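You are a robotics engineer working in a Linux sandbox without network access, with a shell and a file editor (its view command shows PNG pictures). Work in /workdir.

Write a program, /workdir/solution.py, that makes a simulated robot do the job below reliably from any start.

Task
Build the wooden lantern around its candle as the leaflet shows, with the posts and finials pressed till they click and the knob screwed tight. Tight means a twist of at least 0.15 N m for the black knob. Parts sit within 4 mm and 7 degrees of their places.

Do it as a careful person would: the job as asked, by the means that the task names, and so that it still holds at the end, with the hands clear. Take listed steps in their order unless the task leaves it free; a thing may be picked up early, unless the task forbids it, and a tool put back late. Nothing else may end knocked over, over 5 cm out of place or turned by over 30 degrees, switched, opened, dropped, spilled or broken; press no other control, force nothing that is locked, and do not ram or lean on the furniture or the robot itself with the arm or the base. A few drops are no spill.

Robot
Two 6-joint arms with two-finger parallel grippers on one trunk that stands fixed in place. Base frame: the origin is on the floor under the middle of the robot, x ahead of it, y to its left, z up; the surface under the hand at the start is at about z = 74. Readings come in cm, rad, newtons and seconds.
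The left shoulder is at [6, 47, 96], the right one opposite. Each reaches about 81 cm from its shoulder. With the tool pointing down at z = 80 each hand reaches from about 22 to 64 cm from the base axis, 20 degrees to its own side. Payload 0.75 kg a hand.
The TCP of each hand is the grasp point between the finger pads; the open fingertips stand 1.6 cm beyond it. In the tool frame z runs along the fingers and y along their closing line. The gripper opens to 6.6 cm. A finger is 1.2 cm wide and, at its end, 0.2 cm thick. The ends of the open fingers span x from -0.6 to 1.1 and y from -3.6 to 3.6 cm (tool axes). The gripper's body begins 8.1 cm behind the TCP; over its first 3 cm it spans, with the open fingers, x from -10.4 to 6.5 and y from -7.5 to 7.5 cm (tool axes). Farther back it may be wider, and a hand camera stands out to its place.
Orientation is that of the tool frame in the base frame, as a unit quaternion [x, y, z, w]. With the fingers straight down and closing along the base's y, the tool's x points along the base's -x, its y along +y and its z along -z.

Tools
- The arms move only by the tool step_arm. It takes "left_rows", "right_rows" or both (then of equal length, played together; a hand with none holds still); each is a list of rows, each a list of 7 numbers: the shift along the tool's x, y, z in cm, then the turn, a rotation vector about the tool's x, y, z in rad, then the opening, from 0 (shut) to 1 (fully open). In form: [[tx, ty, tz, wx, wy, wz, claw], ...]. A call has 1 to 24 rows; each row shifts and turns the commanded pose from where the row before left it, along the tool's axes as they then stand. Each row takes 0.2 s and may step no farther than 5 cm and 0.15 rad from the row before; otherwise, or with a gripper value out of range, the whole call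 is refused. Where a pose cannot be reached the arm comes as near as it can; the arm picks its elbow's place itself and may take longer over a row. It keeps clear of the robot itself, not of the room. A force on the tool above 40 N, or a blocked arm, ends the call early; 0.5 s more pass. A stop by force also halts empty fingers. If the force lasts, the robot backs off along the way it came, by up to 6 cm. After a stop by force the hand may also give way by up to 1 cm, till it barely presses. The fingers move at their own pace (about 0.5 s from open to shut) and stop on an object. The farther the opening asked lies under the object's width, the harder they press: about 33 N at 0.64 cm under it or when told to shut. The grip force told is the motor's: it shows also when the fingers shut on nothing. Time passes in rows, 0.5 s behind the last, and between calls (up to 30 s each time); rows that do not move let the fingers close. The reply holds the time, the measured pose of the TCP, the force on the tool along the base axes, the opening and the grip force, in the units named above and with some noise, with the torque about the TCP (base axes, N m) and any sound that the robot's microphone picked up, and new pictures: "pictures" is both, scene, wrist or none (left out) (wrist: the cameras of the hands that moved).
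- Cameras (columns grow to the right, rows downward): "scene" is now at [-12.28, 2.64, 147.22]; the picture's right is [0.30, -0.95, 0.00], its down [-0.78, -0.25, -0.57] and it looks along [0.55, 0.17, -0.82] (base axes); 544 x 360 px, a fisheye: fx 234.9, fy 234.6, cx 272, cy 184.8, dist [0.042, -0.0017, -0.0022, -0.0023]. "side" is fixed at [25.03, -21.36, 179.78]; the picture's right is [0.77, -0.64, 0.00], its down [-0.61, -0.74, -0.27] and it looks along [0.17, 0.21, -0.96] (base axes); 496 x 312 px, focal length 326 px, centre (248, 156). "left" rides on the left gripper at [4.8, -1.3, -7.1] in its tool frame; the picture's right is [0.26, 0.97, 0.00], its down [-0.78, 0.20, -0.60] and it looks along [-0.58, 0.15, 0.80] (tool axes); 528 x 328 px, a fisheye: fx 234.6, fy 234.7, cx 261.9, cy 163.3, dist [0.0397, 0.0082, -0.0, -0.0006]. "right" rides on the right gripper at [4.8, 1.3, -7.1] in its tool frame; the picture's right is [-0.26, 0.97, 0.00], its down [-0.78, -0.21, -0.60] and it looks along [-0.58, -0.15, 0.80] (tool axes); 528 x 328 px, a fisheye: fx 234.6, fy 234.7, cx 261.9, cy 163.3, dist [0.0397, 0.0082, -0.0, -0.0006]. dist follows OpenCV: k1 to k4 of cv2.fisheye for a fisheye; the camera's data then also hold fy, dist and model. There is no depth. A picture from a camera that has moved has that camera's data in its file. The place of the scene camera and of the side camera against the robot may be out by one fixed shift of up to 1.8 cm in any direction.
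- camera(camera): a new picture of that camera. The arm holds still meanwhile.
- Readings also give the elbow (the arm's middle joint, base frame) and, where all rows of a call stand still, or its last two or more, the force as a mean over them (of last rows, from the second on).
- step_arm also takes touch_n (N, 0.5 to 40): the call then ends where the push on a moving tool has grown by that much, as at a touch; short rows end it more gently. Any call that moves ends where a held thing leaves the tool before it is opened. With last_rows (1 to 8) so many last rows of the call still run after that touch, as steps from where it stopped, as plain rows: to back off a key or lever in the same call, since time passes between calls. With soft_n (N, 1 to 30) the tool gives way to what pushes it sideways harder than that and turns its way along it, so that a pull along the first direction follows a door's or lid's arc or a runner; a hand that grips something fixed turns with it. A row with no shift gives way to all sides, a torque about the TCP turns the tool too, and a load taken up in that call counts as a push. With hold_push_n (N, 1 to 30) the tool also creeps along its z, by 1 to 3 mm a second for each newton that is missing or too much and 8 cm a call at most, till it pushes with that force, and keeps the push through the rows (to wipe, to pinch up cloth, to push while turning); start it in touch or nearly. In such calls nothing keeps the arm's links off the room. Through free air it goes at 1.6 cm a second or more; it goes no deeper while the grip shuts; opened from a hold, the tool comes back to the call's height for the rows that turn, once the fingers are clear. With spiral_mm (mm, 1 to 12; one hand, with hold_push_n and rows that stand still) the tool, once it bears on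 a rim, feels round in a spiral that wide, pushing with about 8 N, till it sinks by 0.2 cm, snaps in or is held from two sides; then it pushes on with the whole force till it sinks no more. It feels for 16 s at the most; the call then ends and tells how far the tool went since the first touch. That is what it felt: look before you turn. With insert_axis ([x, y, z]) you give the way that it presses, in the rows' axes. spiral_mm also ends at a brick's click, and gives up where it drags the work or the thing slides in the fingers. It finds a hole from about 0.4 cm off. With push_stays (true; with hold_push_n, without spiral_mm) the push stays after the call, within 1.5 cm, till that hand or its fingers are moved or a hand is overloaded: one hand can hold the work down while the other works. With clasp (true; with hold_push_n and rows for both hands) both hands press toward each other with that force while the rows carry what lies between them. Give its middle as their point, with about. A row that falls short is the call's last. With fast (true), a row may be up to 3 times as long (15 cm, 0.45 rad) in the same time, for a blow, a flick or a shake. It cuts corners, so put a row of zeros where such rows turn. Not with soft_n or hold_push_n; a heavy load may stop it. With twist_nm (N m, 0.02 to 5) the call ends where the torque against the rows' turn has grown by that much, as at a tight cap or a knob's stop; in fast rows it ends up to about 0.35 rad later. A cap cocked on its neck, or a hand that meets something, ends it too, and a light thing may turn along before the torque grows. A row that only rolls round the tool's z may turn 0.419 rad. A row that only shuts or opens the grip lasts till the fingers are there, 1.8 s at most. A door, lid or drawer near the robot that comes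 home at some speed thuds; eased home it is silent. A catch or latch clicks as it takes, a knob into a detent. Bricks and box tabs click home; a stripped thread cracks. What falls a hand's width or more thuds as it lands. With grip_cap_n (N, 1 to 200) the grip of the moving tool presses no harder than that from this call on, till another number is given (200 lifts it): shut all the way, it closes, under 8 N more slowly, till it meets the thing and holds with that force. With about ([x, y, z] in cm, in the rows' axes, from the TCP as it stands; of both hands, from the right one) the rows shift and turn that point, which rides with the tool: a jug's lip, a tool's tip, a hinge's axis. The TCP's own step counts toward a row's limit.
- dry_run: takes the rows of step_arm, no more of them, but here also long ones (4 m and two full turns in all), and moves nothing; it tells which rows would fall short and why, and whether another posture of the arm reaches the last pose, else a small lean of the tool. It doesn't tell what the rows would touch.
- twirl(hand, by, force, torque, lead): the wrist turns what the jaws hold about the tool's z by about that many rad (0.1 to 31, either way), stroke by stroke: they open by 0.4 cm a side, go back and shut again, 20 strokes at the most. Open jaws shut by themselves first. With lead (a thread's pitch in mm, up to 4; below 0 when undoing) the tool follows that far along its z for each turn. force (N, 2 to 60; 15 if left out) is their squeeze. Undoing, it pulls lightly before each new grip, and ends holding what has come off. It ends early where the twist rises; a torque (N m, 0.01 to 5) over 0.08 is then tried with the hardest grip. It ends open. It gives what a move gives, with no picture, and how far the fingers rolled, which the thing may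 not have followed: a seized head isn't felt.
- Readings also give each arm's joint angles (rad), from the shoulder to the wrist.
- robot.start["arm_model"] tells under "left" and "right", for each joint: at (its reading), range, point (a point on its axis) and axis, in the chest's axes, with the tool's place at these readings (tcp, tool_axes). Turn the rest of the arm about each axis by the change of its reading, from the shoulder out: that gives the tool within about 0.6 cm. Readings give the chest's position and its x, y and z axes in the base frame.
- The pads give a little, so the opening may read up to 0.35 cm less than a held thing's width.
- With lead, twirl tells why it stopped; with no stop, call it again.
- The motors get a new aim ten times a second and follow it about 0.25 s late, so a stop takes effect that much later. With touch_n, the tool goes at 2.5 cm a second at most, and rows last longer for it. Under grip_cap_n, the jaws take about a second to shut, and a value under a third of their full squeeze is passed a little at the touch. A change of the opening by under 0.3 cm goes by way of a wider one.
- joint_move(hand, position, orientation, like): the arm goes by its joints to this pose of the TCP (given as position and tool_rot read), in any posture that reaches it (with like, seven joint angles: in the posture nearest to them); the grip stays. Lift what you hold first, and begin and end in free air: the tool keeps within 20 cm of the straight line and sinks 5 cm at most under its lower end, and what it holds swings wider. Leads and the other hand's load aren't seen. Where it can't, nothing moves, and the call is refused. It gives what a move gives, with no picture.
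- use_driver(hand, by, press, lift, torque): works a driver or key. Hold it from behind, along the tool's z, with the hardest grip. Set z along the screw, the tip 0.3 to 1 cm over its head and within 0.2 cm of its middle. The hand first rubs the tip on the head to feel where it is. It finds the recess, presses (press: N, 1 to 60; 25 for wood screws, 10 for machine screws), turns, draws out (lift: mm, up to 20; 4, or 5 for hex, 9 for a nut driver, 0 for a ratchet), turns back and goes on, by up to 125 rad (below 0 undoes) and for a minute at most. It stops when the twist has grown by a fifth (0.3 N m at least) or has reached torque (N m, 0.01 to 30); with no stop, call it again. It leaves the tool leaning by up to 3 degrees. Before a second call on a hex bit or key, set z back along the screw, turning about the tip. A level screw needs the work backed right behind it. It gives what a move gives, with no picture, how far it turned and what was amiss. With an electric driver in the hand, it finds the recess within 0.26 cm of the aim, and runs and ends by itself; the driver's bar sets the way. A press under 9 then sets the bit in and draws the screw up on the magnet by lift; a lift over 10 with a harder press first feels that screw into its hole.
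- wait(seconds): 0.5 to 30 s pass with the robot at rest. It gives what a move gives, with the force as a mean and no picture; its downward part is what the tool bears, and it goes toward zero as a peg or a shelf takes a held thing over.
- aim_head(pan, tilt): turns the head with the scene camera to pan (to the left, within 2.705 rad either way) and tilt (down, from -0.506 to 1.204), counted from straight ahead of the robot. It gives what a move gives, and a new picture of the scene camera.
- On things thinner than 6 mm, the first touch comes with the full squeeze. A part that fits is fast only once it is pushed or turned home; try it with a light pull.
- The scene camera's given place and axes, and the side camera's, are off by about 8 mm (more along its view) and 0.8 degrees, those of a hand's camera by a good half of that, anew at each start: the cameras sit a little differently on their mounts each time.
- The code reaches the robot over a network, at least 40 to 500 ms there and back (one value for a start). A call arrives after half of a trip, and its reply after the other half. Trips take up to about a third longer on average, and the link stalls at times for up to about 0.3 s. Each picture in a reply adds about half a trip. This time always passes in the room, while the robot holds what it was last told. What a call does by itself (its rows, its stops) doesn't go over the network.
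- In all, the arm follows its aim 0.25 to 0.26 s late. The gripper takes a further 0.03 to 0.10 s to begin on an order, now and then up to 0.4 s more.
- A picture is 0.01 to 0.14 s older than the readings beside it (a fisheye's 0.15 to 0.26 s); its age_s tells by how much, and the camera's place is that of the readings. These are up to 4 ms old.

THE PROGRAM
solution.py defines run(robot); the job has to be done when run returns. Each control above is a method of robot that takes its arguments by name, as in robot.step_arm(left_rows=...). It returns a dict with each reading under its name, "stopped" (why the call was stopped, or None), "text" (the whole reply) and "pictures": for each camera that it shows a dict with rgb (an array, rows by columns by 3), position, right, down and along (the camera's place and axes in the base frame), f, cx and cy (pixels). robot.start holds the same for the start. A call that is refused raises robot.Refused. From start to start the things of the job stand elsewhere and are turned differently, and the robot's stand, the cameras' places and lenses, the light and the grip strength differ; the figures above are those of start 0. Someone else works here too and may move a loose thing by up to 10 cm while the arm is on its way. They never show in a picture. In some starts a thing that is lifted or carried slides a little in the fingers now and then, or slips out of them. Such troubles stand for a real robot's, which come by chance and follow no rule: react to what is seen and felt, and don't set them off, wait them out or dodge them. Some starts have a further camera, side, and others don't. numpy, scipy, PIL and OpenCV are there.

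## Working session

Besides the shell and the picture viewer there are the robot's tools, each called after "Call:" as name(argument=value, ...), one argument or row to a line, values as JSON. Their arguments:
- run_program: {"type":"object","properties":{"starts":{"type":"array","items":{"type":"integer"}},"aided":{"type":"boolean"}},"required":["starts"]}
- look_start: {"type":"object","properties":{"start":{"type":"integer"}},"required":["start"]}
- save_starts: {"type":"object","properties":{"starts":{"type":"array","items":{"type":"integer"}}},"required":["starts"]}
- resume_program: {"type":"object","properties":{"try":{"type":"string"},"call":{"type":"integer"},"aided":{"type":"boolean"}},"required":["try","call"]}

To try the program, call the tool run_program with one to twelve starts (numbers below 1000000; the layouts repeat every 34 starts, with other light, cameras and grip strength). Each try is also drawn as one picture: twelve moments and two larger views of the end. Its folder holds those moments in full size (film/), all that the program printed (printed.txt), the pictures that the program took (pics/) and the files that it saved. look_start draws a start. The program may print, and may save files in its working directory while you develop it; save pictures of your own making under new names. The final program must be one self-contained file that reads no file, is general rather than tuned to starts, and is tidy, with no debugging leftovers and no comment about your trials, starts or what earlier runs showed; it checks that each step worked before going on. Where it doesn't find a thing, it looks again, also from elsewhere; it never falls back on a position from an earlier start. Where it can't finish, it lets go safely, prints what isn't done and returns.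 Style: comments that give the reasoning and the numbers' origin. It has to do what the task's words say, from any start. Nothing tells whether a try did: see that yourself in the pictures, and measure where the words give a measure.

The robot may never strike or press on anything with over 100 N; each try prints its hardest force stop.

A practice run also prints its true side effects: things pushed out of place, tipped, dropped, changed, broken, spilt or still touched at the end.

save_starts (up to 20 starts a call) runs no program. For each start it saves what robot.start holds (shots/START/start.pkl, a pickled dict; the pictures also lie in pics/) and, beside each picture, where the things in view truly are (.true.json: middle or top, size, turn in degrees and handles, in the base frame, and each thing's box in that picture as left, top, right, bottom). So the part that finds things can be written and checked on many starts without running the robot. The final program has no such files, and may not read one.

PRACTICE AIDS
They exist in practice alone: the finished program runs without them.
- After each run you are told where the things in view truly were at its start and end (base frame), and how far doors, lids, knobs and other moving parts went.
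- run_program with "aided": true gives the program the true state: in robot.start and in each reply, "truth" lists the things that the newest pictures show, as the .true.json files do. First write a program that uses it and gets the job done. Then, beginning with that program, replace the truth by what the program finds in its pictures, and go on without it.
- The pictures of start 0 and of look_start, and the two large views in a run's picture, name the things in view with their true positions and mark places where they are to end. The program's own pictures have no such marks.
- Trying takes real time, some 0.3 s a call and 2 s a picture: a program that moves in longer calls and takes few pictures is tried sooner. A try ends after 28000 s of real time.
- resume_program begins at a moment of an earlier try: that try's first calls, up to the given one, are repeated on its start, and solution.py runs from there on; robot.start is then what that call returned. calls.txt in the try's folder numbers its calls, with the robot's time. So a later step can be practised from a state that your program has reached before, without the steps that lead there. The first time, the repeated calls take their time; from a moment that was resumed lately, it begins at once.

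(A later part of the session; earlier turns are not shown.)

```bash
cd /workdir; cat src/h_plan.py src/e_room.py
```

```text
# ---------------------------------------------------------------- grips and seats

ORDER = ['dish', 'candle'] + ['post'] * 4 + ['panel'] * 4 + ['roof', *BLOCK_WIDTHS, 'bead', 'knob'] + ['finial'] * 4
ROOF_HEIGHT = BASE_TOP - TENON + POST_TOP

# For each kind: the height at which it is gripped, how far the fingertips reach beyond that, its
# width there, and how many turns about its axis leave it the same (24 stands for round).
# The base is lifted by its centre peg and the roof by its square one.
GRIPS = {'base': (2.45, 0.35, 0.66, 1), 'dish': (0.9, 0.65, 5.8, 24), 'candle': (5.9, 0.9, 4.4, 24),
         'post': (7.9, 1.2, 2.0, 4), 'panel': (12.1, 0.7, 0.5, 2), 'roof': (3.6, 1.1, 1.15, 4),
         'bead': (0.9, 0.6, 2.4, 24), 'knob': (1.45, 1.0, 2.9, 24), 'finial': (0.8, 0.55, 1.66, 24),
         **{name: (0.7, 0.5, wide, 4) for name, wide in BLOCK_WIDTHS.items()}}


def back_off(kind):
    """How far the fingers come and go along themselves, to be well clear of a part."""
    return max(SHAPES[kind].height - GRIPS[kind][0] + GRIPS[kind][1] + 0.7, 3.3)


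def opening(kind, cramped=False):
    """The gap with which the fingers go round a part and let go of it."""
    return min(GRIPS[kind][2] + (0.55 if cramped else 1.4), Hand.OPEN)


@functools.cache
def bulk_round(kind, cramped=False):
    return bulk(opening(kind, cramped))


def turns(count):
    return np.array([pose(R=about_z(2 * np.pi * k / count)) for k in range(count)])


@functools.cache
def footprint(kind):
    """Points all over the ground that a part covers, high enough to meet a tray's rim but not its floor."""
    ground = np.unique(skin(SHAPES[kind], 1.4)[:, :2].round(1), axis=0)
    return np.c_[ground, np.full(len(ground), TRAY_FLOOR + 0.1), np.zeros(len(ground))]


class Grip:
    """One way to hold a kind of part: hold is the fingers' pose in its frame."""

    def __init__(self, kind, tilt, heading=0.0):
        height, beyond = GRIPS[kind][:2]
        R = tool_axes(heading, tilt)
        # Tilting must not bring the lower corner of a fingertip, which is 0.96 wide, any lower.
        place = (height + max(beyond * (np.cos(tilt) - 1) + 0.48 * abs(np.sin(tilt)), 0)) * UP
        # Fingers tilted this far would meet a post: they let a panel slide down the last of its way.
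        # Holding it nearer to its side then gains reach, which is all that such a tilt is for.
        self.short = 3.0 if kind == 'panel' and abs(tilt) > 0.75 else 0.0
        place[0] = -2.0 * np.sign(tilt) * bool(self.short)
        middle = TIP * [kind != 'knob', 0, 1] - beyond * UP   # the knob is turned about the tool's own axis
        self.tilt, self.hold = tilt, pose(place - R @ middle, R)
        # Tilted back, the camera is right over the part and sees nothing of a tall one's lower end.
        self.cost = 1.5 * tilt ** 2 + max(-tilt, 0) * height / 8 + self.short / 2


@functools.cache
def grips_for(kind):
    """The grips in which the hand clears the part and the table under it."""
    room = Room([(SHAPES[kind], pose(TABLE * UP))])
    headings = np.arange(24) * np.pi / 12 if kind == 'base' else [0.0]   # the base's peg is round
    grips = [Grip(kind, tilt, heading) for tilt in np.arange(-13, 14) / 10 for heading in headings]
    return [grip for grip in grips if room.gap(shifted(grip.hold, TABLE * UP), bulk_round(kind), upward=4) > 0.2]


class Seat:
    """Where a part belongs: a pose on an owner (None: on the table), and the heights at which it can catch on the way in."""

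    def __init__(self, kind, owner, T, gates=(0.0,), clicks=False):
        self.kind, self.owner, self.T, self.gates, self.clicks = kind, owner, T, gates, clicks
        self.screwed = kind == 'knob' and owner is not None

    def pose(self):
        return self.T if self.owner is None else self.owner.pose() @ self.T

    def over(self, part, height):
        """The pose at this height over the seat that is nearest to the part's."""
        yaw = yaw_of(inverse(self.pose()) @ part.pose())
        count = GRIPS[self.kind][3]
        return self.pose() @ upright(height * UP, yaw - (count <= 4) * wrap(yaw, 2 * np.pi / count))

    def height(self, part):
        return carry(inverse(self.pose()), part.pose()[:3, 3])[2]

    def miss(self, part):
        """How the part's lower end is off sideways and in its turn."""
        return step_to(part.pose(), self.over(part, 0)) * [1, 1, 0, 0, 0, 1]

    def aside(self, part, aim=0):
        """How far the part's lower end is off its aim; a wide one's ends also count its turn."""
        return norm((self.miss(part) - aim) * [1, 1, 0, 0, 0, {'panel': 4.3, 'roof': 7.0}.get(self.kind, 0.8)])

    def has(self, part):
        """Whether the part is in the seat, or on its way in. A knob that only rests on its screw may have caught."""
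        top = self.gates[0] + (0.15 if self.screwed else -0.2)
        return self.owner is not None and self.aside(part) < 0.3 and -0.5 < self.height(part) < top


def seats_for(kind, base, roof=None):
    """The leaflet's places for one kind of part. The roof may be yet to come."""
    roof = roof or Seat('roof', base, pose(ROOF_HEIGHT * UP))
    if kind == 'post':
        return [Seat(kind, base, pose((x, y, BASE_TOP - TENON)), [TENON], clicks=True) for x, y in CORNERS]
    if kind == 'panel':
        return [Seat(kind, base, pose(R=about_z(yaw)) @ pose((0, 5.0, BASE_TOP)), [POST_TOP - TENON]) for yaw in QUARTERS]
    if kind == 'finial':
        return [Seat(kind, roof, pose((x, y, ROOF_TOP)), [0.7], clicks=True) for x, y in ROOF_PINS]
    owner, height, tops = {
        'dish': (base, BASE_TOP, [BASE_TOP + 0.7]), 'candle': (base, BASE_TOP + 0.75, [BASE_TOP + 1.5]),
        'roof': (base, ROOF_HEIGHT, [BASE_TOP - TENON + 15.0]),
        'bead': (roof, ROOF_TOP + 3 * BLOCK_HEIGHT, [SCREW_TOP]), 'knob': (roof, ROOF_TOP + 3 * BLOCK_HEIGHT + 1.8, [SCREW_TOP]),
        **{name: (roof, ROOF_TOP + k * BLOCK_HEIGHT, [SCREW_TOP, 4.8]) for k, name in enumerate(BLOCK_WIDTHS)}}[kind]
    return [Seat(kind, owner, pose(height * UP), [top - height for top in tops])]


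# ---------------------------------------------------------------- planning

class Plan:
    """One hand takes a part, which is turned by spin and may be leant first, and puts it in a seat."""

    def __init__(self, hand, part, grip, lean, spin, seat, goal, openings):
        self.hand, self.part, self.grip, self.lean, self.seat, self.openings = hand, part, grip, lean, seat, openings
        self.hold, self.goal = spin @ grip.hold, goal @ inverse(spin)

    def grasp(self):
        return self.part.pose() @ self.lean @ self.hold


class Stop:
    """A place on a part's way, and what each hand and grip costs there.

    At first only reach is counted. Room for the hand is slow to check, and is left till a grip is wanted.
    """

    def __init__(self, seat, hands, room, leans=(0.0,)):
        self.seat, self.room, grips = seat, room, grips_for(seat.kind)
        self.variants = [(pose(R=turn([lean, 0, 0])), spin) for lean in leans for spin in turns(GRIPS[seat.kind][3])]
        self.poses = np.array([seat.pose() @ lean @ spin for lean, spin in self.variants])
        fingers = self.poses @ np.array([grip.hold for grip in grips])[:, None]
        raised = pose((seat.gates[0] + 1.2) * UP) @ fingers
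        if seat.gates[0] > 5:
            fingers[..., 2, 3] += [[grip.short] for grip in grips]
        back = fingers @ pose(-back_off(seat.kind) * UP)
        self.ends, self.chosen = (fingers, back), {}
        postures = np.concatenate([hand.posture(np.array([fingers, raised, back])) for hand in hands], 1)
        strains = strain(postures)
        self.options = strains[0] + strains[1:].mean(0) + np.repeat(15 * np.abs(leans), GRIPS[seat.kind][3])
        if seat.screwed:   # strokes need a tool that is upright or nearly, and the first should be a long one
            self.options += np.tile([[40 * grip.tilt if 0 <= grip.tilt < 0.11 else np.inf] for grip in grips], (len(hands), 1))
            self.options += ramp(postures[0, ..., 5], -2.4, 2.6)
        self.costs = self.options.min(1)

    def within(self, room):
        """The same stop among other things."""
        stop = copy.copy(self)
        stop.room, stop.chosen, stop.costs = room, {}, self.options.min(1)
        return stop

    def settle(self, grip):
        """Adds the want of room to this grip's cost, and chooses the part's turn. Tells whether that was new."""
        if grip in self.chosen:
            return False
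        kind, best = self.seat.kind, (np.inf, None)
        fingers, back = (poses[grip % len(poses)] for poses in self.ends)
        for k in np.argsort(self.options[grip]):
            if self.options[grip, k] >= best[0]:
                break
            way = np.linspace(fingers[k], back[k], int(back_off(kind) / 3) + 1)
            for cramped in (False, True):
                gap = min(self.room.gap(T, bulk_round(kind, cramped), upward=4) for T in way)
                cost = self.options[grip, k] + 3 * ramp(-gap, -1.5, -0.1) ** 2 + 2 * cramped + 20 * max(0.1 - gap, 0)
                if gap > -0.1 and cost < best[0]:
                    best = cost, (k, cramped)
                if not -0.6 < gap < 0.1:
                    break
        self.costs[grip], self.chosen[grip] = best
        return True


class Planner:
    """Chooses hands, grips and places for the things of a bench. Costs are in the units of strain."""
    PAUSE = 3.0   # what setting a part down on the way costs

    def __init__(self, bench):
        self.bench, self.hands = bench, list(bench.hands.values())

    def plan(self, part, seat, later=None, taken=None, via=None):
        """The first move of the easiest way to the seat; the part may be set down twice, to change hands or grips.

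        Looking ahead, later is what will stand about when its turn comes, and till then the part
        must keep off what is taken. The plan is None if the part can stay where it is.
        """
        kind, room = part.kind, Room(self.bench.placed([part]))
        later = room if later is None else Room(later)
        # A panel can lean in its rack's slot, which brings the farthest one within reach.
        leans = [0, -0.1, 0.1, -0.17, 0.17] if kind == 'panel' and part.parent else [0]
        now, prices = [Stop(Seat(kind, None, part.pose(), [1.3]), self.hands, room, leans)], [0.0]
        end = Stop(seat, self.hands, later)
        for wider in (False, True):
            for price, T in () if not wider or part.parent else self.spots(part, room) if via is None else via:
                now.append(Stop(Seat(kind, None, T), self.hands, room))
                prices.append(self.PAUSE + price)
            last = now if later is room else [stop.within(later) for stop in now]
            free = [taken is None or self.clear_of(kind, stop.seat.pose(), taken) for stop in now]
            # Looking ahead, a part that has no way on from anywhere is at least put out of the way.
            cost, legs = self.cheapest(now, last, end, np.array(prices), np.where(free, 0, np.inf), np.inf if later is room else 30)
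            if cost < self.PAUSE + 1:
                break
        if not np.isfinite(cost):
            raise Trouble(f'no hand can bring the {kind} to its place')
        if not legs or legs[0][2] is end and later is not room:
            return None
        start, grip, stop = legs[0]
        hand, number = divmod(grip, len(grips_for(kind)))
        (first, tight), (second, tighter) = start.chosen[grip], stop.chosen[grip]
        return Plan(self.hands[hand], part, grips_for(kind)[number], *start.variants[first], stop.seat, stop.poses[second],
                    (opening(kind, tight), opening(kind, tighter)))

    def cheapest(self, now, last, end, prices, stays, limit):
        """The cost and the legs of the cheapest way from the first stop to the end. A leg is a stop, a grip and a stop."""
        grips = np.tile([grip.cost for grip in grips_for(end.seat.kind)], len(self.hands))
        while True:
            here, there = (np.array([stop.costs for stop in stops]) for stops in (now, last))
            onward = there + grips + end.costs
            lying, ways, best = np.where(np.arange(len(now)), np.inf, 0), [[]] * len(now), (np.inf, [])
            for _ in range(3):
                totals = lying + stays + np.minimum(onward.min(1), limit)
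                k = totals.argmin()
                if totals[k] < best[0]:
                    best = totals[k], ways[k] + [(last[k], onward[k].argmin(), end)] * bool(onward[k].min() < limit)
                held = lying[:, None] + here + grips
                sources, put = held.argmin(0), held.min(0) + here + prices[:, None]
                ways = [ways[sources[grip]] + [(now[sources[grip]], grip, stop)] for stop, grip in zip(now, put.argmin(1))]
                lying = put.min(1)
            if not any([stop.settle(grip) for start, grip, goal in best[1] for stop in (start, goal)]):
                return best

    def spots(self, part, room):
        """Free poses for a part on the table or in a tray, each with a price for being cramped or far."""
        finder, ground, options = self.bench.finder, footprint(part.kind), []
        right, left = sorted(tray.pose()[1, 3] for tray in self.bench.world.of('tray'))
        for place in np.mgrid[22:64:1.5, right - 30:left + 20:1.5, TABLE:TABLE + 1].reshape(3, -1).T:
            place[2] = finder.floor_at(place)
            for yaw in (0, np.pi / 6, np.pi / 3)[:1 if GRIPS[part.kind][3] > 4 else 3]:
                T = upright(place, yaw)
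                gap = room.gap(T, ground, upward=100) if finder.on_table(carry(T, ground[:, :3]), 2).all() else 0
                if gap > 1.0:
                    options.append((norm(place - part.pose()[:3, 3]) / 25 + max(4.5 - gap, 0) ** 2 / 4, yaw, T))
        kept = {}
        for price, yaw, T in sorted(options, key=lambda option: -option[0]):   # the best of each 4.5 cm square
            kept[(yaw, *T[:2, 3] // 4.5)] = price, T
        return list(kept.values())

    @staticmethod
    def slide(start, site):
        """The base's poses as it slides to the site; it turns only once it is clear of where it stood."""
        step = step_to(site, start)
        return [nudged(start, step * np.repeat([share, ramp(share, 0.3, 1)], 3)) for share in np.linspace(0, 1, 14)]

    def effort(self, sites):
        """What it costs to build at each of the sites, by reach alone."""
        total = np.zeros(len(sites))
        # A part that its own side's hand cannot put in has to change hands. A panel cannot, as it does not stand.
        for kind, own, change in (('post', 0, 15), ('panel', 0, 100), ('roof', 1, 12), ('large block', 1, 5), ('knob', 0, 4), ('finial', 1, 3)):
            grips = [grip for grip in grips_for(kind) if (0 <= grip.tilt < 0.11 if kind == 'knob' else round(10 * grip.tilt) % 2 == 0 <= grip.tilt)]
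            spins = turns(min(GRIPS[kind][3], 8))
            holds = np.array([spin @ grip.hold for grip in grips for spin in spins])
            costs = np.repeat([grip.cost + 40 * grip.tilt * (kind == 'knob') for grip in grips], len(spins))
            for seat in seats_for(kind, Seat('base', None, pose())):
                poses = sites[:, None] @ (shifted(seat.pose(), max(seat.gates[0] + 1.7, 3.5) * UP) @ holds)
                by_hand = [(1.5 * strain(hand.posture(poses)) + costs).min(1) for hand in self.hands]
                total += np.minimum(by_hand[own], by_hand[1 - own] + change).clip(max=200) * (3 if 'block' in kind else 1)
        return total

    def site(self, base):
        """Where to build: the base starts too far out for an upright tool, which the knob needs."""
        finder, loose, start = self.bench.finder, self.bench.world.of(*LOOSE), base.pose()
        room, ground = Room(self.bench.placed([base] + loose)), footprint('base')
        least = min(0.8, room.gap(start, ground, upward=100) - 0.1)
        places = [place for place in np.mgrid[26:50:1.0, -20:20:1.0, TABLE:TABLE + 1].reshape(3, -1).T
                  if finder.on_table(place, 7.5) and not finder.on_table(place, 20)
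                  and room.gap(pose(place), np.array([[0, 0, TRAY_FLOOR + 0.1, 0]]), upward=100) > 4.9]
        sites = [upright(place, yaw_of(start) + yaw) for place in places for yaw in np.arange(-5, 5) * np.pi / 20]
        # No press on a post may tip the base over the table's edge.
        sites = np.array([T for T in sites if finder.on_table(carry(T, [(x, y, 0) for x, y in CORNERS]), 2.5).all()
                          and room.gap(T, ground[abs(ground[:, :2]).max(1) > 7], upward=100) > 0.8] + [start])
        costs, best = self.effort(sites) + self.PAUSE * (np.arange(len(sites)) < len(sites) - 1), (np.inf, None)
        for k in np.argsort(costs):
            if costs[k] >= best[0]:
                break
            way = self.slide(start, sites[k])
            swept = Room([(base.shape, T) for T in way[::2] + way[-1:]])
            cost = costs[k] + max(3 - room.gap(sites[k], ground, upward=100), 0) ** 2
            cost += sum(self.PAUSE + 5 * (part.kind == 'roof') for part in loose if not self.clear_of(part.kind, part.pose(), swept))
            if cost < best[0] and all(room.gap(T, ground, upward=100) > least for T in way):
                best = cost, sites[k]
        if best[1] is None:
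            raise Trouble('there is no room to build')
        return best[1]

    @staticmethod
    def clear_of(kind, T, room):
        return room.gap(upright([*T[:2, 3], TABLE], yaw_of(T)), footprint(kind), upward=100) > 1.0


# ---------------------------------------------------------------- keeping clear

def skin(shape, spacing):
    """Points all over a shape's surface."""
    found = []
    for (middle, half), rounded in zip(shape.blocks, shape.rounding):
        grid = np.stack(np.meshgrid(*(np.linspace(-1, 1, int(2 * h / spacing) + 2) for h in half)), -1).reshape(-1, 3)
        grid = grid[abs(grid).max(1) > 0.999]
        if rounded:
            grid[:, :2] *= (abs(grid[:, :2]).max(1) / (norm(grid[:, :2]) + 1e-9))[:, None]
        found.append(middle + grid * half)
    return np.vstack(found)


def bulk(gap, load=None):
    """The hand, with its load as a shape and a pose in the tool frame, as balls: rows of x, y, z and radius."""
    points = []
    for z in (1.6, 1.1, 0.5, -0.3, -1.2, -2.3, -3.4, -4.7, -5.9, -7.0):
        back, front, thick = finger_section(z)
        points += [(x, side * (gap / 2 + y), z, 0) for side in (-1, 1)
                   for x in (back, (back + front) / 2, front) for y in (0, thick / 2, thick)]
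    balls = [points, np.pad(GRIPPER_SKIN, ((0, 0), (0, 1)), constant_values=0.6)]
    if load is not None:
        shape, T = load
        balls.append(np.pad(carry(T, skin(shape, np.clip(shape.radius / 4, 0.6, 1.6))), ((0, 0), (0, 1))))
    return np.vstack(balls)


GRIPPER_SKIN = skin(SHAPES['gripper'], 2.4)


class Room:
    """The table and what stands on it, as boxes with rounded upright edges."""
    FAR = 5.0   # gaps wider than this are not told apart

    def __init__(self, placed):
        blocks = [(T[:3, :3], carry(T, middle), half, rounded) for shape, T in placed
                  for (middle, half), rounded in zip(shape.blocks, shape.rounding)]
        self.axes, self.middles, halves, self.rounding = map(np.array, zip(*blocks))
        self.cores = halves - np.outer(self.rounding, [1, 1, 0])
        self.extents = (abs(self.axes) @ halves[..., None])[..., 0] + self.FAR

    def gap(self, T, balls, upward=1.0):
        """The least gap round the balls at pose T. Gaps above a thing count upward times their size."""
        points, radii = carry(T, balls[:, :3]), balls[:, 3]
        near = ((self.middles + self.extents > points.min(0)) & (self.middles - self.extents < points.max(0))).all(1)
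        out = abs((points - self.middles[near, None]) @ self.axes[near]) - self.cores[near, None]
        x, y = out[..., 0], out[..., 1]
        side = np.hypot(np.maximum(x, 0), np.maximum(y, 0)) + np.minimum(np.maximum(x, y), 0) - self.rounding[near, None]
        gaps = np.maximum(side - radii, (out[..., 2] - radii) * upward)
        return min(gaps.min(initial=self.FAR), (points[:, 2] - radii - TABLE).min() * upward)


def apart(T0, T1):
    """How far the hand's outermost parts, some 25 cm round the TCP, move between two poses."""
    step = step_to(T1, T0)
    return np.hypot(norm(step[:3]), 25 * norm(step[3:]))


class Router:
    """Finds a way through the room for one hand, as straight runs of its joints."""

    def __init__(self, hand, room, balls):
        self.hand, self.room, self.balls = hand, room, balls

    def gap(self, q):
        T, points, _ = linkage(self.hand.side, q)
        forearm = np.c_[np.linspace(points[2], points[3], 8), np.full(8, 4.0)]
        return min(self.room.gap(self.hand.pose(q), self.balls), self.room.gap(pose(), forearm))

    def length(self, q0, q1):
        poses = [linkage(self.hand.side, q)[0] for q in np.linspace(q0, q1, 4)]
        return sum(apart(a, b) for a, b in zip(poses, poses[1:])) + 1e-3

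    def run(self, q0, q1, least):
        """Rows from q0 to q1, slow at both ends and near things, and their cost; None if the gap is too small."""
        length, done, cost, rows, gap = self.length(q0, q1), 0.0, 0.0, [], self.gap(q0)
        while done < length:
            step = min(np.clip(0.9 * gap, 0.7, 3.2), 0.6 + 0.7 * done, 0.25 + 0.5 * (length - done))
            done = min(done + step, length)
            rows.append(q0 + (q1 - q0) * done / length)
            gap = self.gap(rows[-1])
            if gap < least:
                return None, np.inf
            cost += step * (1 + 3 * max(3.0 - gap, 0) ** 2)   # soft joints sway by a centimetre or two
        return rows, cost

    def lifted(self, q, height):
        """The posture raised by this height, and drawn in where the arm is too short for that."""
        T = shifted(linkage(self.hand.side, q)[0], height * UP)
        wrist = T[:3, 3] - T[:3, 2] * HAND_LENGTH - SHOULDER[self.hand.side]
        too_far = norm(wrist[:2]) - np.sqrt(max(57.5 ** 2 - wrist[2] ** 2, 0))
        return joints_for(self.hand.side, shifted(T, -max(too_far, 0) * unit(wrist * [1, 1, 0])))

    def way(self, q0, q1):
        least = min(0.8, self.gap(q0) - 0.25, self.gap(q1) - 0.25)
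        stops = [q0, q1] + [self.lifted(q, height) for q in (q0, q1) for height in (3, 7, 12, 18, 25)]
        stops.append(self.lifted((q0 + q1) / 2, 20))
        chance, runs = np.random.default_rng(0), {}
        for _ in range(6):
            stops = stops[:2] + [q for q in stops[2:] if np.isfinite(strain(q)) and self.gap(q) > least]
            poses = [linkage(self.hand.side, q)[0] for q in stops]
            costs = np.array([[runs[a.tobytes(), b.tobytes()][1] if (a.tobytes(), b.tobytes()) in runs
                               else max(apart(Ta, Tb), 25 * abs(a - b)[5]) for b, Tb in zip(stops, poses)]
                              for a, Ta in zip(stops, poses)])
            while True:   # only the runs of the cheapest way are tried out, till one holds no surprise
                total, before = dijkstra(costs + 8, indices=0, return_predecessors=True)
                if not np.isfinite(total[1]):
                    break
                legs = [(before[1], 1)]
                while legs[0][0]:
                    legs.insert(0, (before[legs[0][0]], legs[0][0]))
                keys = [(stops[i].tobytes(), stops[j].tobytes()) for i, j in legs]
                if all(key in runs for key in keys):
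                    return [q for key in keys for q in runs[key][0]]
                for (i, j), key in zip(legs, keys):
                    if key not in runs:
                        runs[key] = self.run(stops[i], stops[j], least)
                        costs[i, j] = runs[key][1]
            stops += [self.lifted(q + chance.normal(0, [0.15, 0.15, 0.2, 0.2, 0.3, 0.6]), chance.uniform(0, 15))
                      for q in (q0, q1) for _ in range(10)]
        raise Trouble(f'the {self.hand.side} hand has no clear way')
```

```bash
cd /workdir; cat src/c_vision.py
```

```text
# ---------------------------------------------------------------- pictures

class Picture:
    """One picture with its lens, its pose T, and how much each pixel has of each of the kit's colours."""

    def __init__(self, data, camera):
        self.camera, self.T, self.q = camera, camera.pose(), camera.parent and camera.parent.q
        self.focus = np.array([data['f'], data.get('fy', data['f'])])
        self.centre = np.array([data['cx'], data['cy']]) - 0.5   # counted from the first pixel's middle
        self.fisheye = np.array(data['dist']) if data.get('model') == 'fisheye' else None
        rgb = cv2.GaussianBlur(data['rgb'].astype(np.float32), (0, 0), 0.6)
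        rows, columns = rgb.shape[:2]
        self.inside = np.zeros((rows, columns), np.uint8)
        cv2.circle(self.inside, (columns // 2, rows // 2), round(1.19 * data['f']), 1, -1)   # the lens's circle
        self.inside[:3] = self.inside[-3:] = self.inside[:, :3] = self.inside[:, -3:] = 0
        self.free = self.inside.copy()
        # Colour steps count half as much again as brightness steps: shadows make none.
        tones = cv2.transform(rgb, np.array([[1 / 3, 1 / 3, 1 / 3], [1.5, -1.5, 0], [0, 1.5, -1.5]]))
        self.tones = (tones * 64).astype(np.int16)   # whole numbers save memory
        self.paint, self.sights = self._colours(cv2.GaussianBlur(rgb, (0, 0), 0.5)), {}

    def _colours(self, rgb):
        """Colours are judged against the grey table, which takes out exposure and colour cast."""
        grid = np.mgrid[34:76:1.5, -60:60:1.5, TABLE:TABLE + 1].reshape(3, -1).T
        spots = self.pixels(grid)
        seen = self.sample(rgb, spots)[self.has(self.inside, spots)] + 1
        seen = seen[seen[:, 1] > 85]
        if self.camera.greys:
            known = np.median(np.diff(np.log(self.camera.greys)), 0)
            grey = seen[(abs(np.diff(np.log(seen)) - known) < [0.04, 0.06]).all(1)]
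        else:   # trays, wood and floor are all more yellow than the table
            yellow = np.log(seen[:, 1] / seen[:, 2])
            grey = seen[abs(yellow - np.quantile(yellow, 0.2)) < 0.04]
        if len(grey) > 60 or not self.camera.greys:
            self.camera.greys.append(np.median(grey, 0))
        # The cast belongs to the camera, the brightness also to the view.
        greys = np.array(self.camera.greys)
        table = np.median(greys / greys[:, 1:2], 0) * np.sqrt(greys[-1, 1] * np.median(greys[:, 1]))
        level = np.log((rgb + 12) / (table + 12).astype(np.float32))
        red, yellow, light = level[..., 0] - level[..., 1], level[..., 1] - level[..., 2], level[..., 1]
        paint = [None] * 6
        paint[GREEN] = ramp(-red, 0.025, 0.06) * ramp(yellow, 0.03, 0.09)
        paint[BROWN] = ramp(red, 0.07, 0.14)
        paint[CREAM] = ramp(yellow, 0.04, 0.13) * ramp(red, -0.045, -0.015) * ramp(-red, -0.2, -0.12) * ramp(light, -0.7, -0.4)
        plain = ramp(-yellow, -0.1, -0.04) * ramp(-red, -0.1, -0.05)
        paint[GREY] = plain * ramp(light, -1.1, -0.7)
        paint[WHITE] = plain * np.clip(ramp(light, 0.02, 0.2) + ramp(-yellow, 0.02, 0.08), 0, 1) * ramp(light, -0.2, 0)
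        paint[BLACK] = ramp(-light, 0.55, 0.95) * ramp(-red, -0.2, -0.1)
        return [(layer * 255).astype(np.uint8) for layer in paint]

    def pixels(self, points):
        seen = (points - self.T[:3, 3]) @ self.T[:3, :3]
        if self.fisheye is None:
            scale = 1 / np.maximum(seen[..., 2], 1e-3)
        else:
            aside = np.hypot(seen[..., 0], seen[..., 1]) + 1e-9
            angle = np.minimum(np.arctan2(aside, seen[..., 2]), 1.6)
            k, square = self.fisheye, angle * angle
            scale = angle * (1 + square * (k[0] + square * (k[1] + square * (k[2] + square * k[3])))) / aside
        return self.centre + self.focus * seen[..., :2] * scale[..., None]

    @staticmethod
    def sample(image, spots):
        flat = spots.reshape(-1, 2).astype(np.float32)
        padded = np.concatenate([flat, np.zeros((-len(flat) % 256, 2), np.float32)]).reshape(-1, 256, 2)
        values = cv2.remap(image, padded, None, cv2.INTER_LINEAR, borderMode=cv2.BORDER_REPLICATE)
        return values.reshape(-1, *image.shape[2:])[:len(flat)].reshape(*spots.shape[:-1], *image.shape[2:])

    @staticmethod
    def has(mask, spots):
        index = np.clip(spots + 0.5, 0, [mask.shape[1] - 1, mask.shape[0] - 1]).astype(int)
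        return mask[index[..., 1], index[..., 0]] > 0

    def shows(self, thing):
        """The share of its edges that were found, and how many were sought, of a thing and all that it carries."""
        sights = [sight for other, sight in self.sights.items() if other is thing or other.under(thing)]
        return agreement(sights), sum(sight.worth.sum() for sight in sights)

    def blot(self, mask, corners, border=0):
        """Clears from the mask what the convex body with these corners covers."""
        corners = np.asarray(corners)
        share = np.linspace(0, 1, 6)[:, None, None, None]   # a fisheye bends the edges
        spots = self.pixels((corners * share + corners[:, None] * (1 - share)).reshape(-1, 3))
        hull = cv2.convexHull(np.clip(spots, -2000, 2000).round().astype(np.int32))
        cv2.fillConvexPoly(mask, hull, 0)
        if border:
            cv2.polylines(mask, [hull], True, 0, 2 * border)


class Sight:
    """The edges of one thing in one picture: where they should be, and where they are found."""

    def __init__(self, picture, thing, T, others):
        self.picture, self.thing = picture, thing
        eye = picture.T[:3, 3]
        own_eye = carry(inverse(T), eye)
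        edges = thing.shape.outline(own_eye)
        points = carry(T, edges[:, :3])
        keep = picture.has(picture.inside if thing.kind == 'fingers' else picture.free, picture.pixels(points))
        keep &= norm(cross(edges[:, 3:6], unit(own_eye - edges[:, :3]))) > 0.15   # not seen end on
        middle = carry(T, thing.shape.middle) - eye
        for shape, place in [(thing.shape, T)] + others if keep.any() else ():
            way = carry(place, shape.middle) - eye
            span = shape.radius / norm(way) + thing.shape.radius / norm(middle)
            if keep.any() and (span > 0.7 or norm(unit(way) - unit(middle)) < 1.1 * span):
                back = inverse(place)
                keep[keep] = ~shape.hides(carry(back, points[keep]), carry(back, eye))
        self.edges = edges[keep]
        view = own_eye - self.edges[:, :3]
        self.rim = ((view * self.edges[:, 6:9]).sum(1) > 0) != ((view * self.edges[:, 9:12]).sum(1) > 0)
        self.count, self.reach, self.share, self.worth = len(self.edges), None, 0.0, np.zeros(0)

    def project(self, T):
        """Works out each point's pixel, and how that moves across the edge as the thing does."""
        points = carry(T, self.edges[:, :3])
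        self.spots = self.picture.pixels(points)
        slope = (self.picture.pixels(points[:, None] + 1e-3 * np.eye(3)) - self.spots[:, None]) / 1e-3
        along = np.einsum('ni,nij->nj', self.edges[:, 3:6] @ T[:3, :3].T, slope)
        out = np.einsum('ni,nij->nj', (self.edges[:, 6:9] + self.edges[:, 9:12]) @ T[:3, :3].T, slope)
        across = unit(along[:, ::-1] * [1, -1])
        self.across = across * np.where((across * out).sum(1) < 0, -1, 1)[:, None]
        # Points nearer than 4 px to each other read the same pixels and so count for less.
        self.worth = np.minimum(norm(along) * self.edges[:, 13] / 4, 1)
        push = np.einsum('nij,nj->ni', slope, self.across)
        self.lever = np.c_[push, cross(points - carry(T, self.thing.shape.middle), push)]

    def doubt(self, covariance):
        """How far, in pixels, the edges may lie from where they are expected."""
        return 2.5 * np.sqrt(np.quantile(((self.lever @ covariance) * self.lever).sum(1), 0.8))

    def search(self, reach):
        """Looks across each edge for the sharpest step that has the thing's colour on its inner side."""
        self.reach = reach
        stride = max(0.5, reach / 16)
        steps = np.arange(-round(reach / stride) - 5, round(reach / stride) + 6) * stride
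        line = self.spots[:, None] + steps[:, None] * self.across[:, None]
        aside = 1.3 * self.across[:, None, ::-1] * [1, -1]
        tones = self.picture.sample(self.picture.tones, np.array([line - aside, line, line + aside])).mean(0) / 64
        sharp = norm(tones[:, 3:] - tones[:, :-3]) / np.sqrt(tones[:, 3:, 0] + tones[:, :-3, 0] + 16)
        paint = np.zeros(line.shape[:2])
        for colour in np.unique(self.edges[:, 12]):
            rows = self.edges[:, 12] == colour
            paint[rows] = self.picture.sample(self.picture.paint[int(colour)], line[rows]) / 255
        inner, outer = np.maximum(paint[:, :-9], paint[:, 2:-7]), paint[:, 9:]
        before, middle, after = sharp[:, 2:-4], sharp[:, 3:-3], sharp[:, 4:-2]
        where = (steps[:-9] + steps[9:]) / 2
        contrast = np.maximum(inner - outer, 0)
        if reach > 9:   # from afar only the border of the colour can be told from other edges
            fits = contrast * self.rim[:, None]
        else:
            fits = np.where(self.rim[:, None], (inner + contrast) / 2, np.maximum(inner, outer) / 2)
        peak = (middle >= before) & (middle > after) & (middle > 0.3) & (fits > 0.12)
        score = peak * np.sqrt(middle) * fits * np.exp(-0.5 * (where / (0.6 * reach)) ** 2)
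        best = np.arange(self.count), score.argmax(1)
        bend = np.minimum(before[best] - 2 * middle[best] + after[best], -1e-6)
        offset = where[best[1]] + stride * np.clip((before[best] - after[best]) / bend / 2, -1, 1)
        self.found = self.spots + offset[:, None] * self.across
        self.hit = score[best] > 0
        if self.thing.kind != 'fingers':
            self.hit &= self.picture.has(self.picture.free, self.found)

    def evidence(self):
        """The normal equations for the step of the thing against the camera."""
        miss = ((self.found - self.spots) * self.across).sum(1)
        self.share = (self.worth * self.hit * (abs(miss) < 1.1)).sum() / self.worth.sum()
        noise = max(0.5, self.reach / 5)
        weight = self.worth * self.hit / (1 + (miss / (2 * noise)) ** 2) ** 2 / noise ** 2
        # Blur and glare swell or shrink an outline by about 0.3 px; a seventh unknown takes that up.
        lever = np.c_[self.lever, self.rim]
        H, g = lever.T @ (lever * weight[:, None]), lever.T @ (weight * miss)
        swell = H[:6, 6] / (H[6, 6] + 1 / 0.3 ** 2)
        H, g = H[:6, :6] - np.outer(swell, H[6, :6]), g[:6] - swell * g[6]
        # However many points agree, no picture fixes a thing better than to a third of a pixel.
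        distance = norm(self.thing.middle() - self.picture.T[:3, 3])
        limit = max(0.015, 0.6 * noise * distance / self.picture.focus[0])
        damping = np.eye(6) + H * np.repeat([limit, limit / self.thing.shape.radius], 3) ** 2
        return np.linalg.solve(damping, H), np.linalg.solve(damping, g)


def agreement(sights):
    """The share of all the edges sought that were found in their places."""
    return sum(s.share * s.worth.sum() for s in sights) / (sum(s.worth.sum() for s in sights) + 1e-9)


# ---------------------------------------------------------------- the estimate of where everything is

class Frame:
    """A pose under a parent frame, with six unknowns in the estimate that nudge it."""

    def __init__(self, world, T, doubt, parent=None):
        self.world, self.unknowns = world, world.allot(6)
        self.put(T, doubt, parent)

    def put(self, T, doubt, parent=None):
        self.nominal, self.parent = T, parent
        self.world.forget(self.unknowns, doubt)

    def loosen(self, doubt, about=None):
        """Adds doubt; that of the turn may be about another point of the parent frame."""
        lever = np.eye(6)
        if about is not None:
            lever[:3, 3:] = skew(about - self.local()[:3, 3])
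        self.world.P[self.unknowns, self.unknowns] += lever @ np.diag(np.square(doubt)) @ lever.T

    def local(self):
        return nudged(self.nominal, self.world.x[self.unknowns])

    def pose(self):
        return self.local() if self.parent is None else self.parent.pose() @ self.local()

    def lever(self, point):
        """How the unknowns shift and turn a point that rides on this frame."""
        if self.parent is None:
            lever, axes = np.zeros((6, len(self.world.x))), np.eye(3)
        else:
            lever, axes = self.parent.lever(point), self.parent.pose()[:3, :3]
        lever[:3, self.unknowns] = np.hstack([axes, skew(self.pose()[:3, 3] - point) @ axes])
        lever[3:, self.unknowns] = np.hstack([np.zeros((3, 3)), axes])
        return lever

    def under(self, frame):
        return self.parent is not None and (self.parent is frame or self.parent.under(frame))


class Camera(Frame):
    def __init__(self, world, T, doubt, parent=None):
        super().__init__(world, T, doubt, parent)
        self.greys = []   # the table's colour in each of its pictures


class Thing(Frame):
    def __init__(self, world, kind, T, doubt, parent=None):
        super().__init__(world, T, doubt, parent)
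        self.kind, self.shape = kind, SHAPES.get(kind)

    def middle(self):
        return carry(self.pose(), self.shape.middle)


class Wrist:
    """Where a hand truly is, given its motors' readings q.

    The task says that a hand lies some millimetres and up to 6 degrees off its readings. That is
    modelled as a zero error of each joint, a sag of the three loaded joints, a shift and tip of
    the arm's foot, and a small remainder that wanders as the arm moves.
    """
    DOUBT = np.array([0.02, 0.012, 0.012, 0.04, 0.04, 0.04] + [0.012] * 3 + [0.5, 0.5, 0.7, 0.005, 0.005])
    WANDER = np.array([0.07] * 3 + [0.0025] * 3)
    parent = None

    def __init__(self, world, side, q):
        self.world, self.side, self.q = world, side, q
        self.errors, self.rest = world.allot(14), world.allot(6)
        world.forget(self.errors, self.DOUBT)
        world.forget(self.rest, self.WANDER)
        self.known = None, None

    def read(self, q):
        moved = step_to(linkage(self.side, q)[0], linkage(self.side, self.q)[0])
        kept = 0.9 * np.exp(-norm(moved[:3]) / 15 - norm(moved[3:]))
        self.q = q
        x, P = self.world.x, self.world.P
        x[self.rest] *= kept
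        P[self.rest] *= kept
        P[:, self.rest] *= kept
        P[self.rest, self.rest] += (1 - kept ** 2) * np.diag(self.WANDER ** 2)

    def _model(self, q):
        errors = self.world.x[self.errors]
        load = np.diag(loads(self.side, q))[:, [1, 2, 4]]
        T, points, axes = linkage(self.side, q + errors[:6] + load @ errors[6:9])
        foot = pose(SHOULDER[self.side] + errors[9:12], turn([*errors[12:], 0])) @ pose(-SHOULDER[self.side])
        return nudged(foot @ T, self.world.x[self.rest]), points, axes, load

    def _now(self):
        key = self.q.tobytes() + self.world.x[self.errors.start:self.rest.stop].tobytes()
        if key != self.known[0]:
            self.known = key, self._model(self.q)
        return self.known[1]

    def pose(self, q=None):
        return (self._now() if q is None else self._model(q))[0]

    def lever(self, point):
        T, points, axes, load = self._now()
        joints = np.vstack([cross(axes, point - points).T, axes.T])

        def rigid(origin):
            return np.block([[np.eye(3), skew(origin - point)], [np.zeros((3, 3)), np.eye(3)]])

        lever = np.zeros((6, len(self.world.x)))
        lever[:, self.errors] = np.hstack([joints, joints @ load, rigid(SHOULDER[self.side])[:, :5]])
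        lever[:, self.rest] = rigid(T[:3, 3])
        return lever

    def under(self, frame):
        return False


class World:
    """A Kalman filter over the errors of arms and cameras and the poses of all things."""
    # The farthest, in pixels, that a thing's edges are sought: large plain things can be followed
    # from far off, small ones would be mistaken for their neighbours.
    REACH = {'tray': 48, 'base': 40, 'fingers': 40, 'roof': 12, 'post': 7, 'panel': 7, 'rack': 7, 'sticks': 7}

    def __init__(self):
        self.x, self.P, self.things = np.zeros(0), np.zeros((0, 0)), []

    def allot(self, count):
        self.x, self.P = np.pad(self.x, (0, count)), np.pad(self.P, (0, count))
        return slice(len(self.x) - count, len(self.x))

    def forget(self, unknowns, doubt):
        self.x[unknowns] = self.P[unknowns] = self.P[:, unknowns] = 0
        self.P[unknowns, unknowns] = np.diag(np.square(doubt))

    def add(self, kind, T, doubt, parent=None):
        self.things.append(Thing(self, kind, T, doubt, parent))
        return self.things[-1]

    def of(self, *kinds):
        return [thing for thing in self.things if thing.kind in kinds]

    def sight(self, picture, thing):
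        others = [(other.shape, other.pose()) for other in self.things if other is not thing]
        return Sight(picture, thing, thing.pose(), [] if thing.kind == 'fingers' else others)

    def study(self, picture, things, tries=2):
        """Improves the estimate from one picture; returns each thing's Sight.

        A fit that finds few edges may have caught the wrong ones. It is then repeated with more
        doubt about the camera's pose, and from other likely turns of it; the best fit counts.
        """
        start, P, camera = self.x.copy(), self.P, picture.camera
        slack = camera.parent.rest if camera.parent else camera.unknowns
        wider = P.copy()
        wider[slack, slack] += np.diag((4 * Wrist.WANDER) ** 2)
        lever = camera.lever(picture.T[:3, 3])[3:]
        kicks = 1.3 * np.linalg.solve(np.linalg.cholesky(lever @ wider @ lever.T), lever @ wider)
        fits = []
        for k, kick in enumerate([0, 0, *kicks, *-kicks][:tries]):
            self.x, self.P = start + kick, wider if k else P
            fitted, sights = self._fit(picture, things, start)
            fits.append((agreement(sights.values()) - 0.08 * (k > 0), -k, self.x, fitted, sights))
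            if fits[-1][0] > 0.68:
                break
        share, _, x, fitted, sights = max(fits)
        self.x, self.P = (start, P) if tries > 2 and share < 0.35 else (x, fitted)
        picture.T = camera.pose()
        return sights

    def anchor(self, picture, things):
        """Fits the pose of a hand's earlier picture to what has been learnt since. That teaches nothing else."""
        wrist = picture.camera.parent
        kept = self.x, self.P, wrist.q
        self.x, self.P, wrist.q = self.x.copy(), np.zeros_like(self.P), picture.q
        self.forget(wrist.rest, 2 * Wrist.WANDER)
        self.study(picture, things)
        self.x, self.P, wrist.q = kept

    def trace(self, picture, thing, slips):
        """Follows a thing that may have slipped by a mix of three steps; returns the best fit's share and unknowns."""
        start, P = self.x, self.P
        family = [other for other in self.things if other is thing or other.under(thing)]
        self.P = np.zeros_like(P)
        self.P[thing.unknowns, thing.unknowns] = 0.3 * slips.T @ slips + np.diag(spread(0.02, 0.02, 0.003, 0.003) ** 2)
        fits = []
        for mix in sorted(itertools.product((0, -1, 1), repeat=3), key=norm):
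            self.x = start.copy()
            self.x[thing.unknowns] += mix @ slips
            sights = self._fit(picture, family, self.x.copy())[1]
            fits.append((agreement(sights.values()) - 0.02 * norm(mix), self.x[thing.unknowns].tolist()))
            if fits[-1][0] > 0.75:
                break
        self.x, self.P = start, P
        return max(fits)

    def _fit(self, picture, things, start):
        """Fits the things' edges, from far to near."""
        camera, P = picture.camera, self.P
        picture.T = camera.pose()
        placed = {thing: (thing.shape, thing.pose()) for thing in self.things}
        sights, doubted = {}, set()
        for attempt in range(8):
            used, wide = [], False
            for thing in things:
                old = sights.get(thing)
                if old is None or (old.reach or 99) > 6:   # what is hidden changes with larger steps
                    others = [entry for other, entry in placed.items() if thing.kind != 'fingers' and other is not thing]
                    sights[thing] = Sight(picture, thing, thing.pose(), others)
                sight = sights[thing]
                if sight.count < 6 or thing in doubted:
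                    sight.reach = 2.5
                    continue
                sight.project(thing.pose())
                lever = thing.lever(thing.middle()) - camera.lever(thing.middle())
                reach, limit = sight.doubt(lever @ P @ lever.T), self.REACH.get(thing.kind, 12)
                if reach > 1.5 * limit and attempt < 3:
                    wide = True
                    continue
                last = old.reach if old is not None and old.reach else None
                sight.search(float(np.clip(reach, 2.5, limit) if last is None else max(2.5, np.clip(reach, last / 2.2, last / 1.4))))
                wide |= sight.reach > 2.5
                used.append((sight, lever))
            if not used:
                continue
            levers = np.vstack([lever for _, lever in used])
            spread_out = levers @ self.P
            for _ in range(3):
                H, g = zip(*(sight.evidence() for sight, _ in used))
                H = block_diag(*H)
                gain = np.linalg.solve((np.eye(len(H)) + H @ spread_out @ levers.T).T, spread_out).T
                self.x = start + gain @ (np.concatenate(g) + H @ levers @ (self.x - start))
                picture.T = camera.pose()
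                for sight, _ in used:
                    sight.project(sight.thing.pose())
            P = self.P - gain @ H @ spread_out
            placed = {thing: (thing.shape, thing.pose()) for thing in self.things}
            # A thing whose edges are mostly missing is not where it was thought; it must not pull at the rest.
            missing = {sight.thing for sight, _ in used if sight.reach <= 2.5 and sight.share < 0.3}
            doubted |= missing
            if not wide and not missing:
                break
        if not used:
            self.x, P = start, self.P
        return (P + P.T) / 2, sights
```

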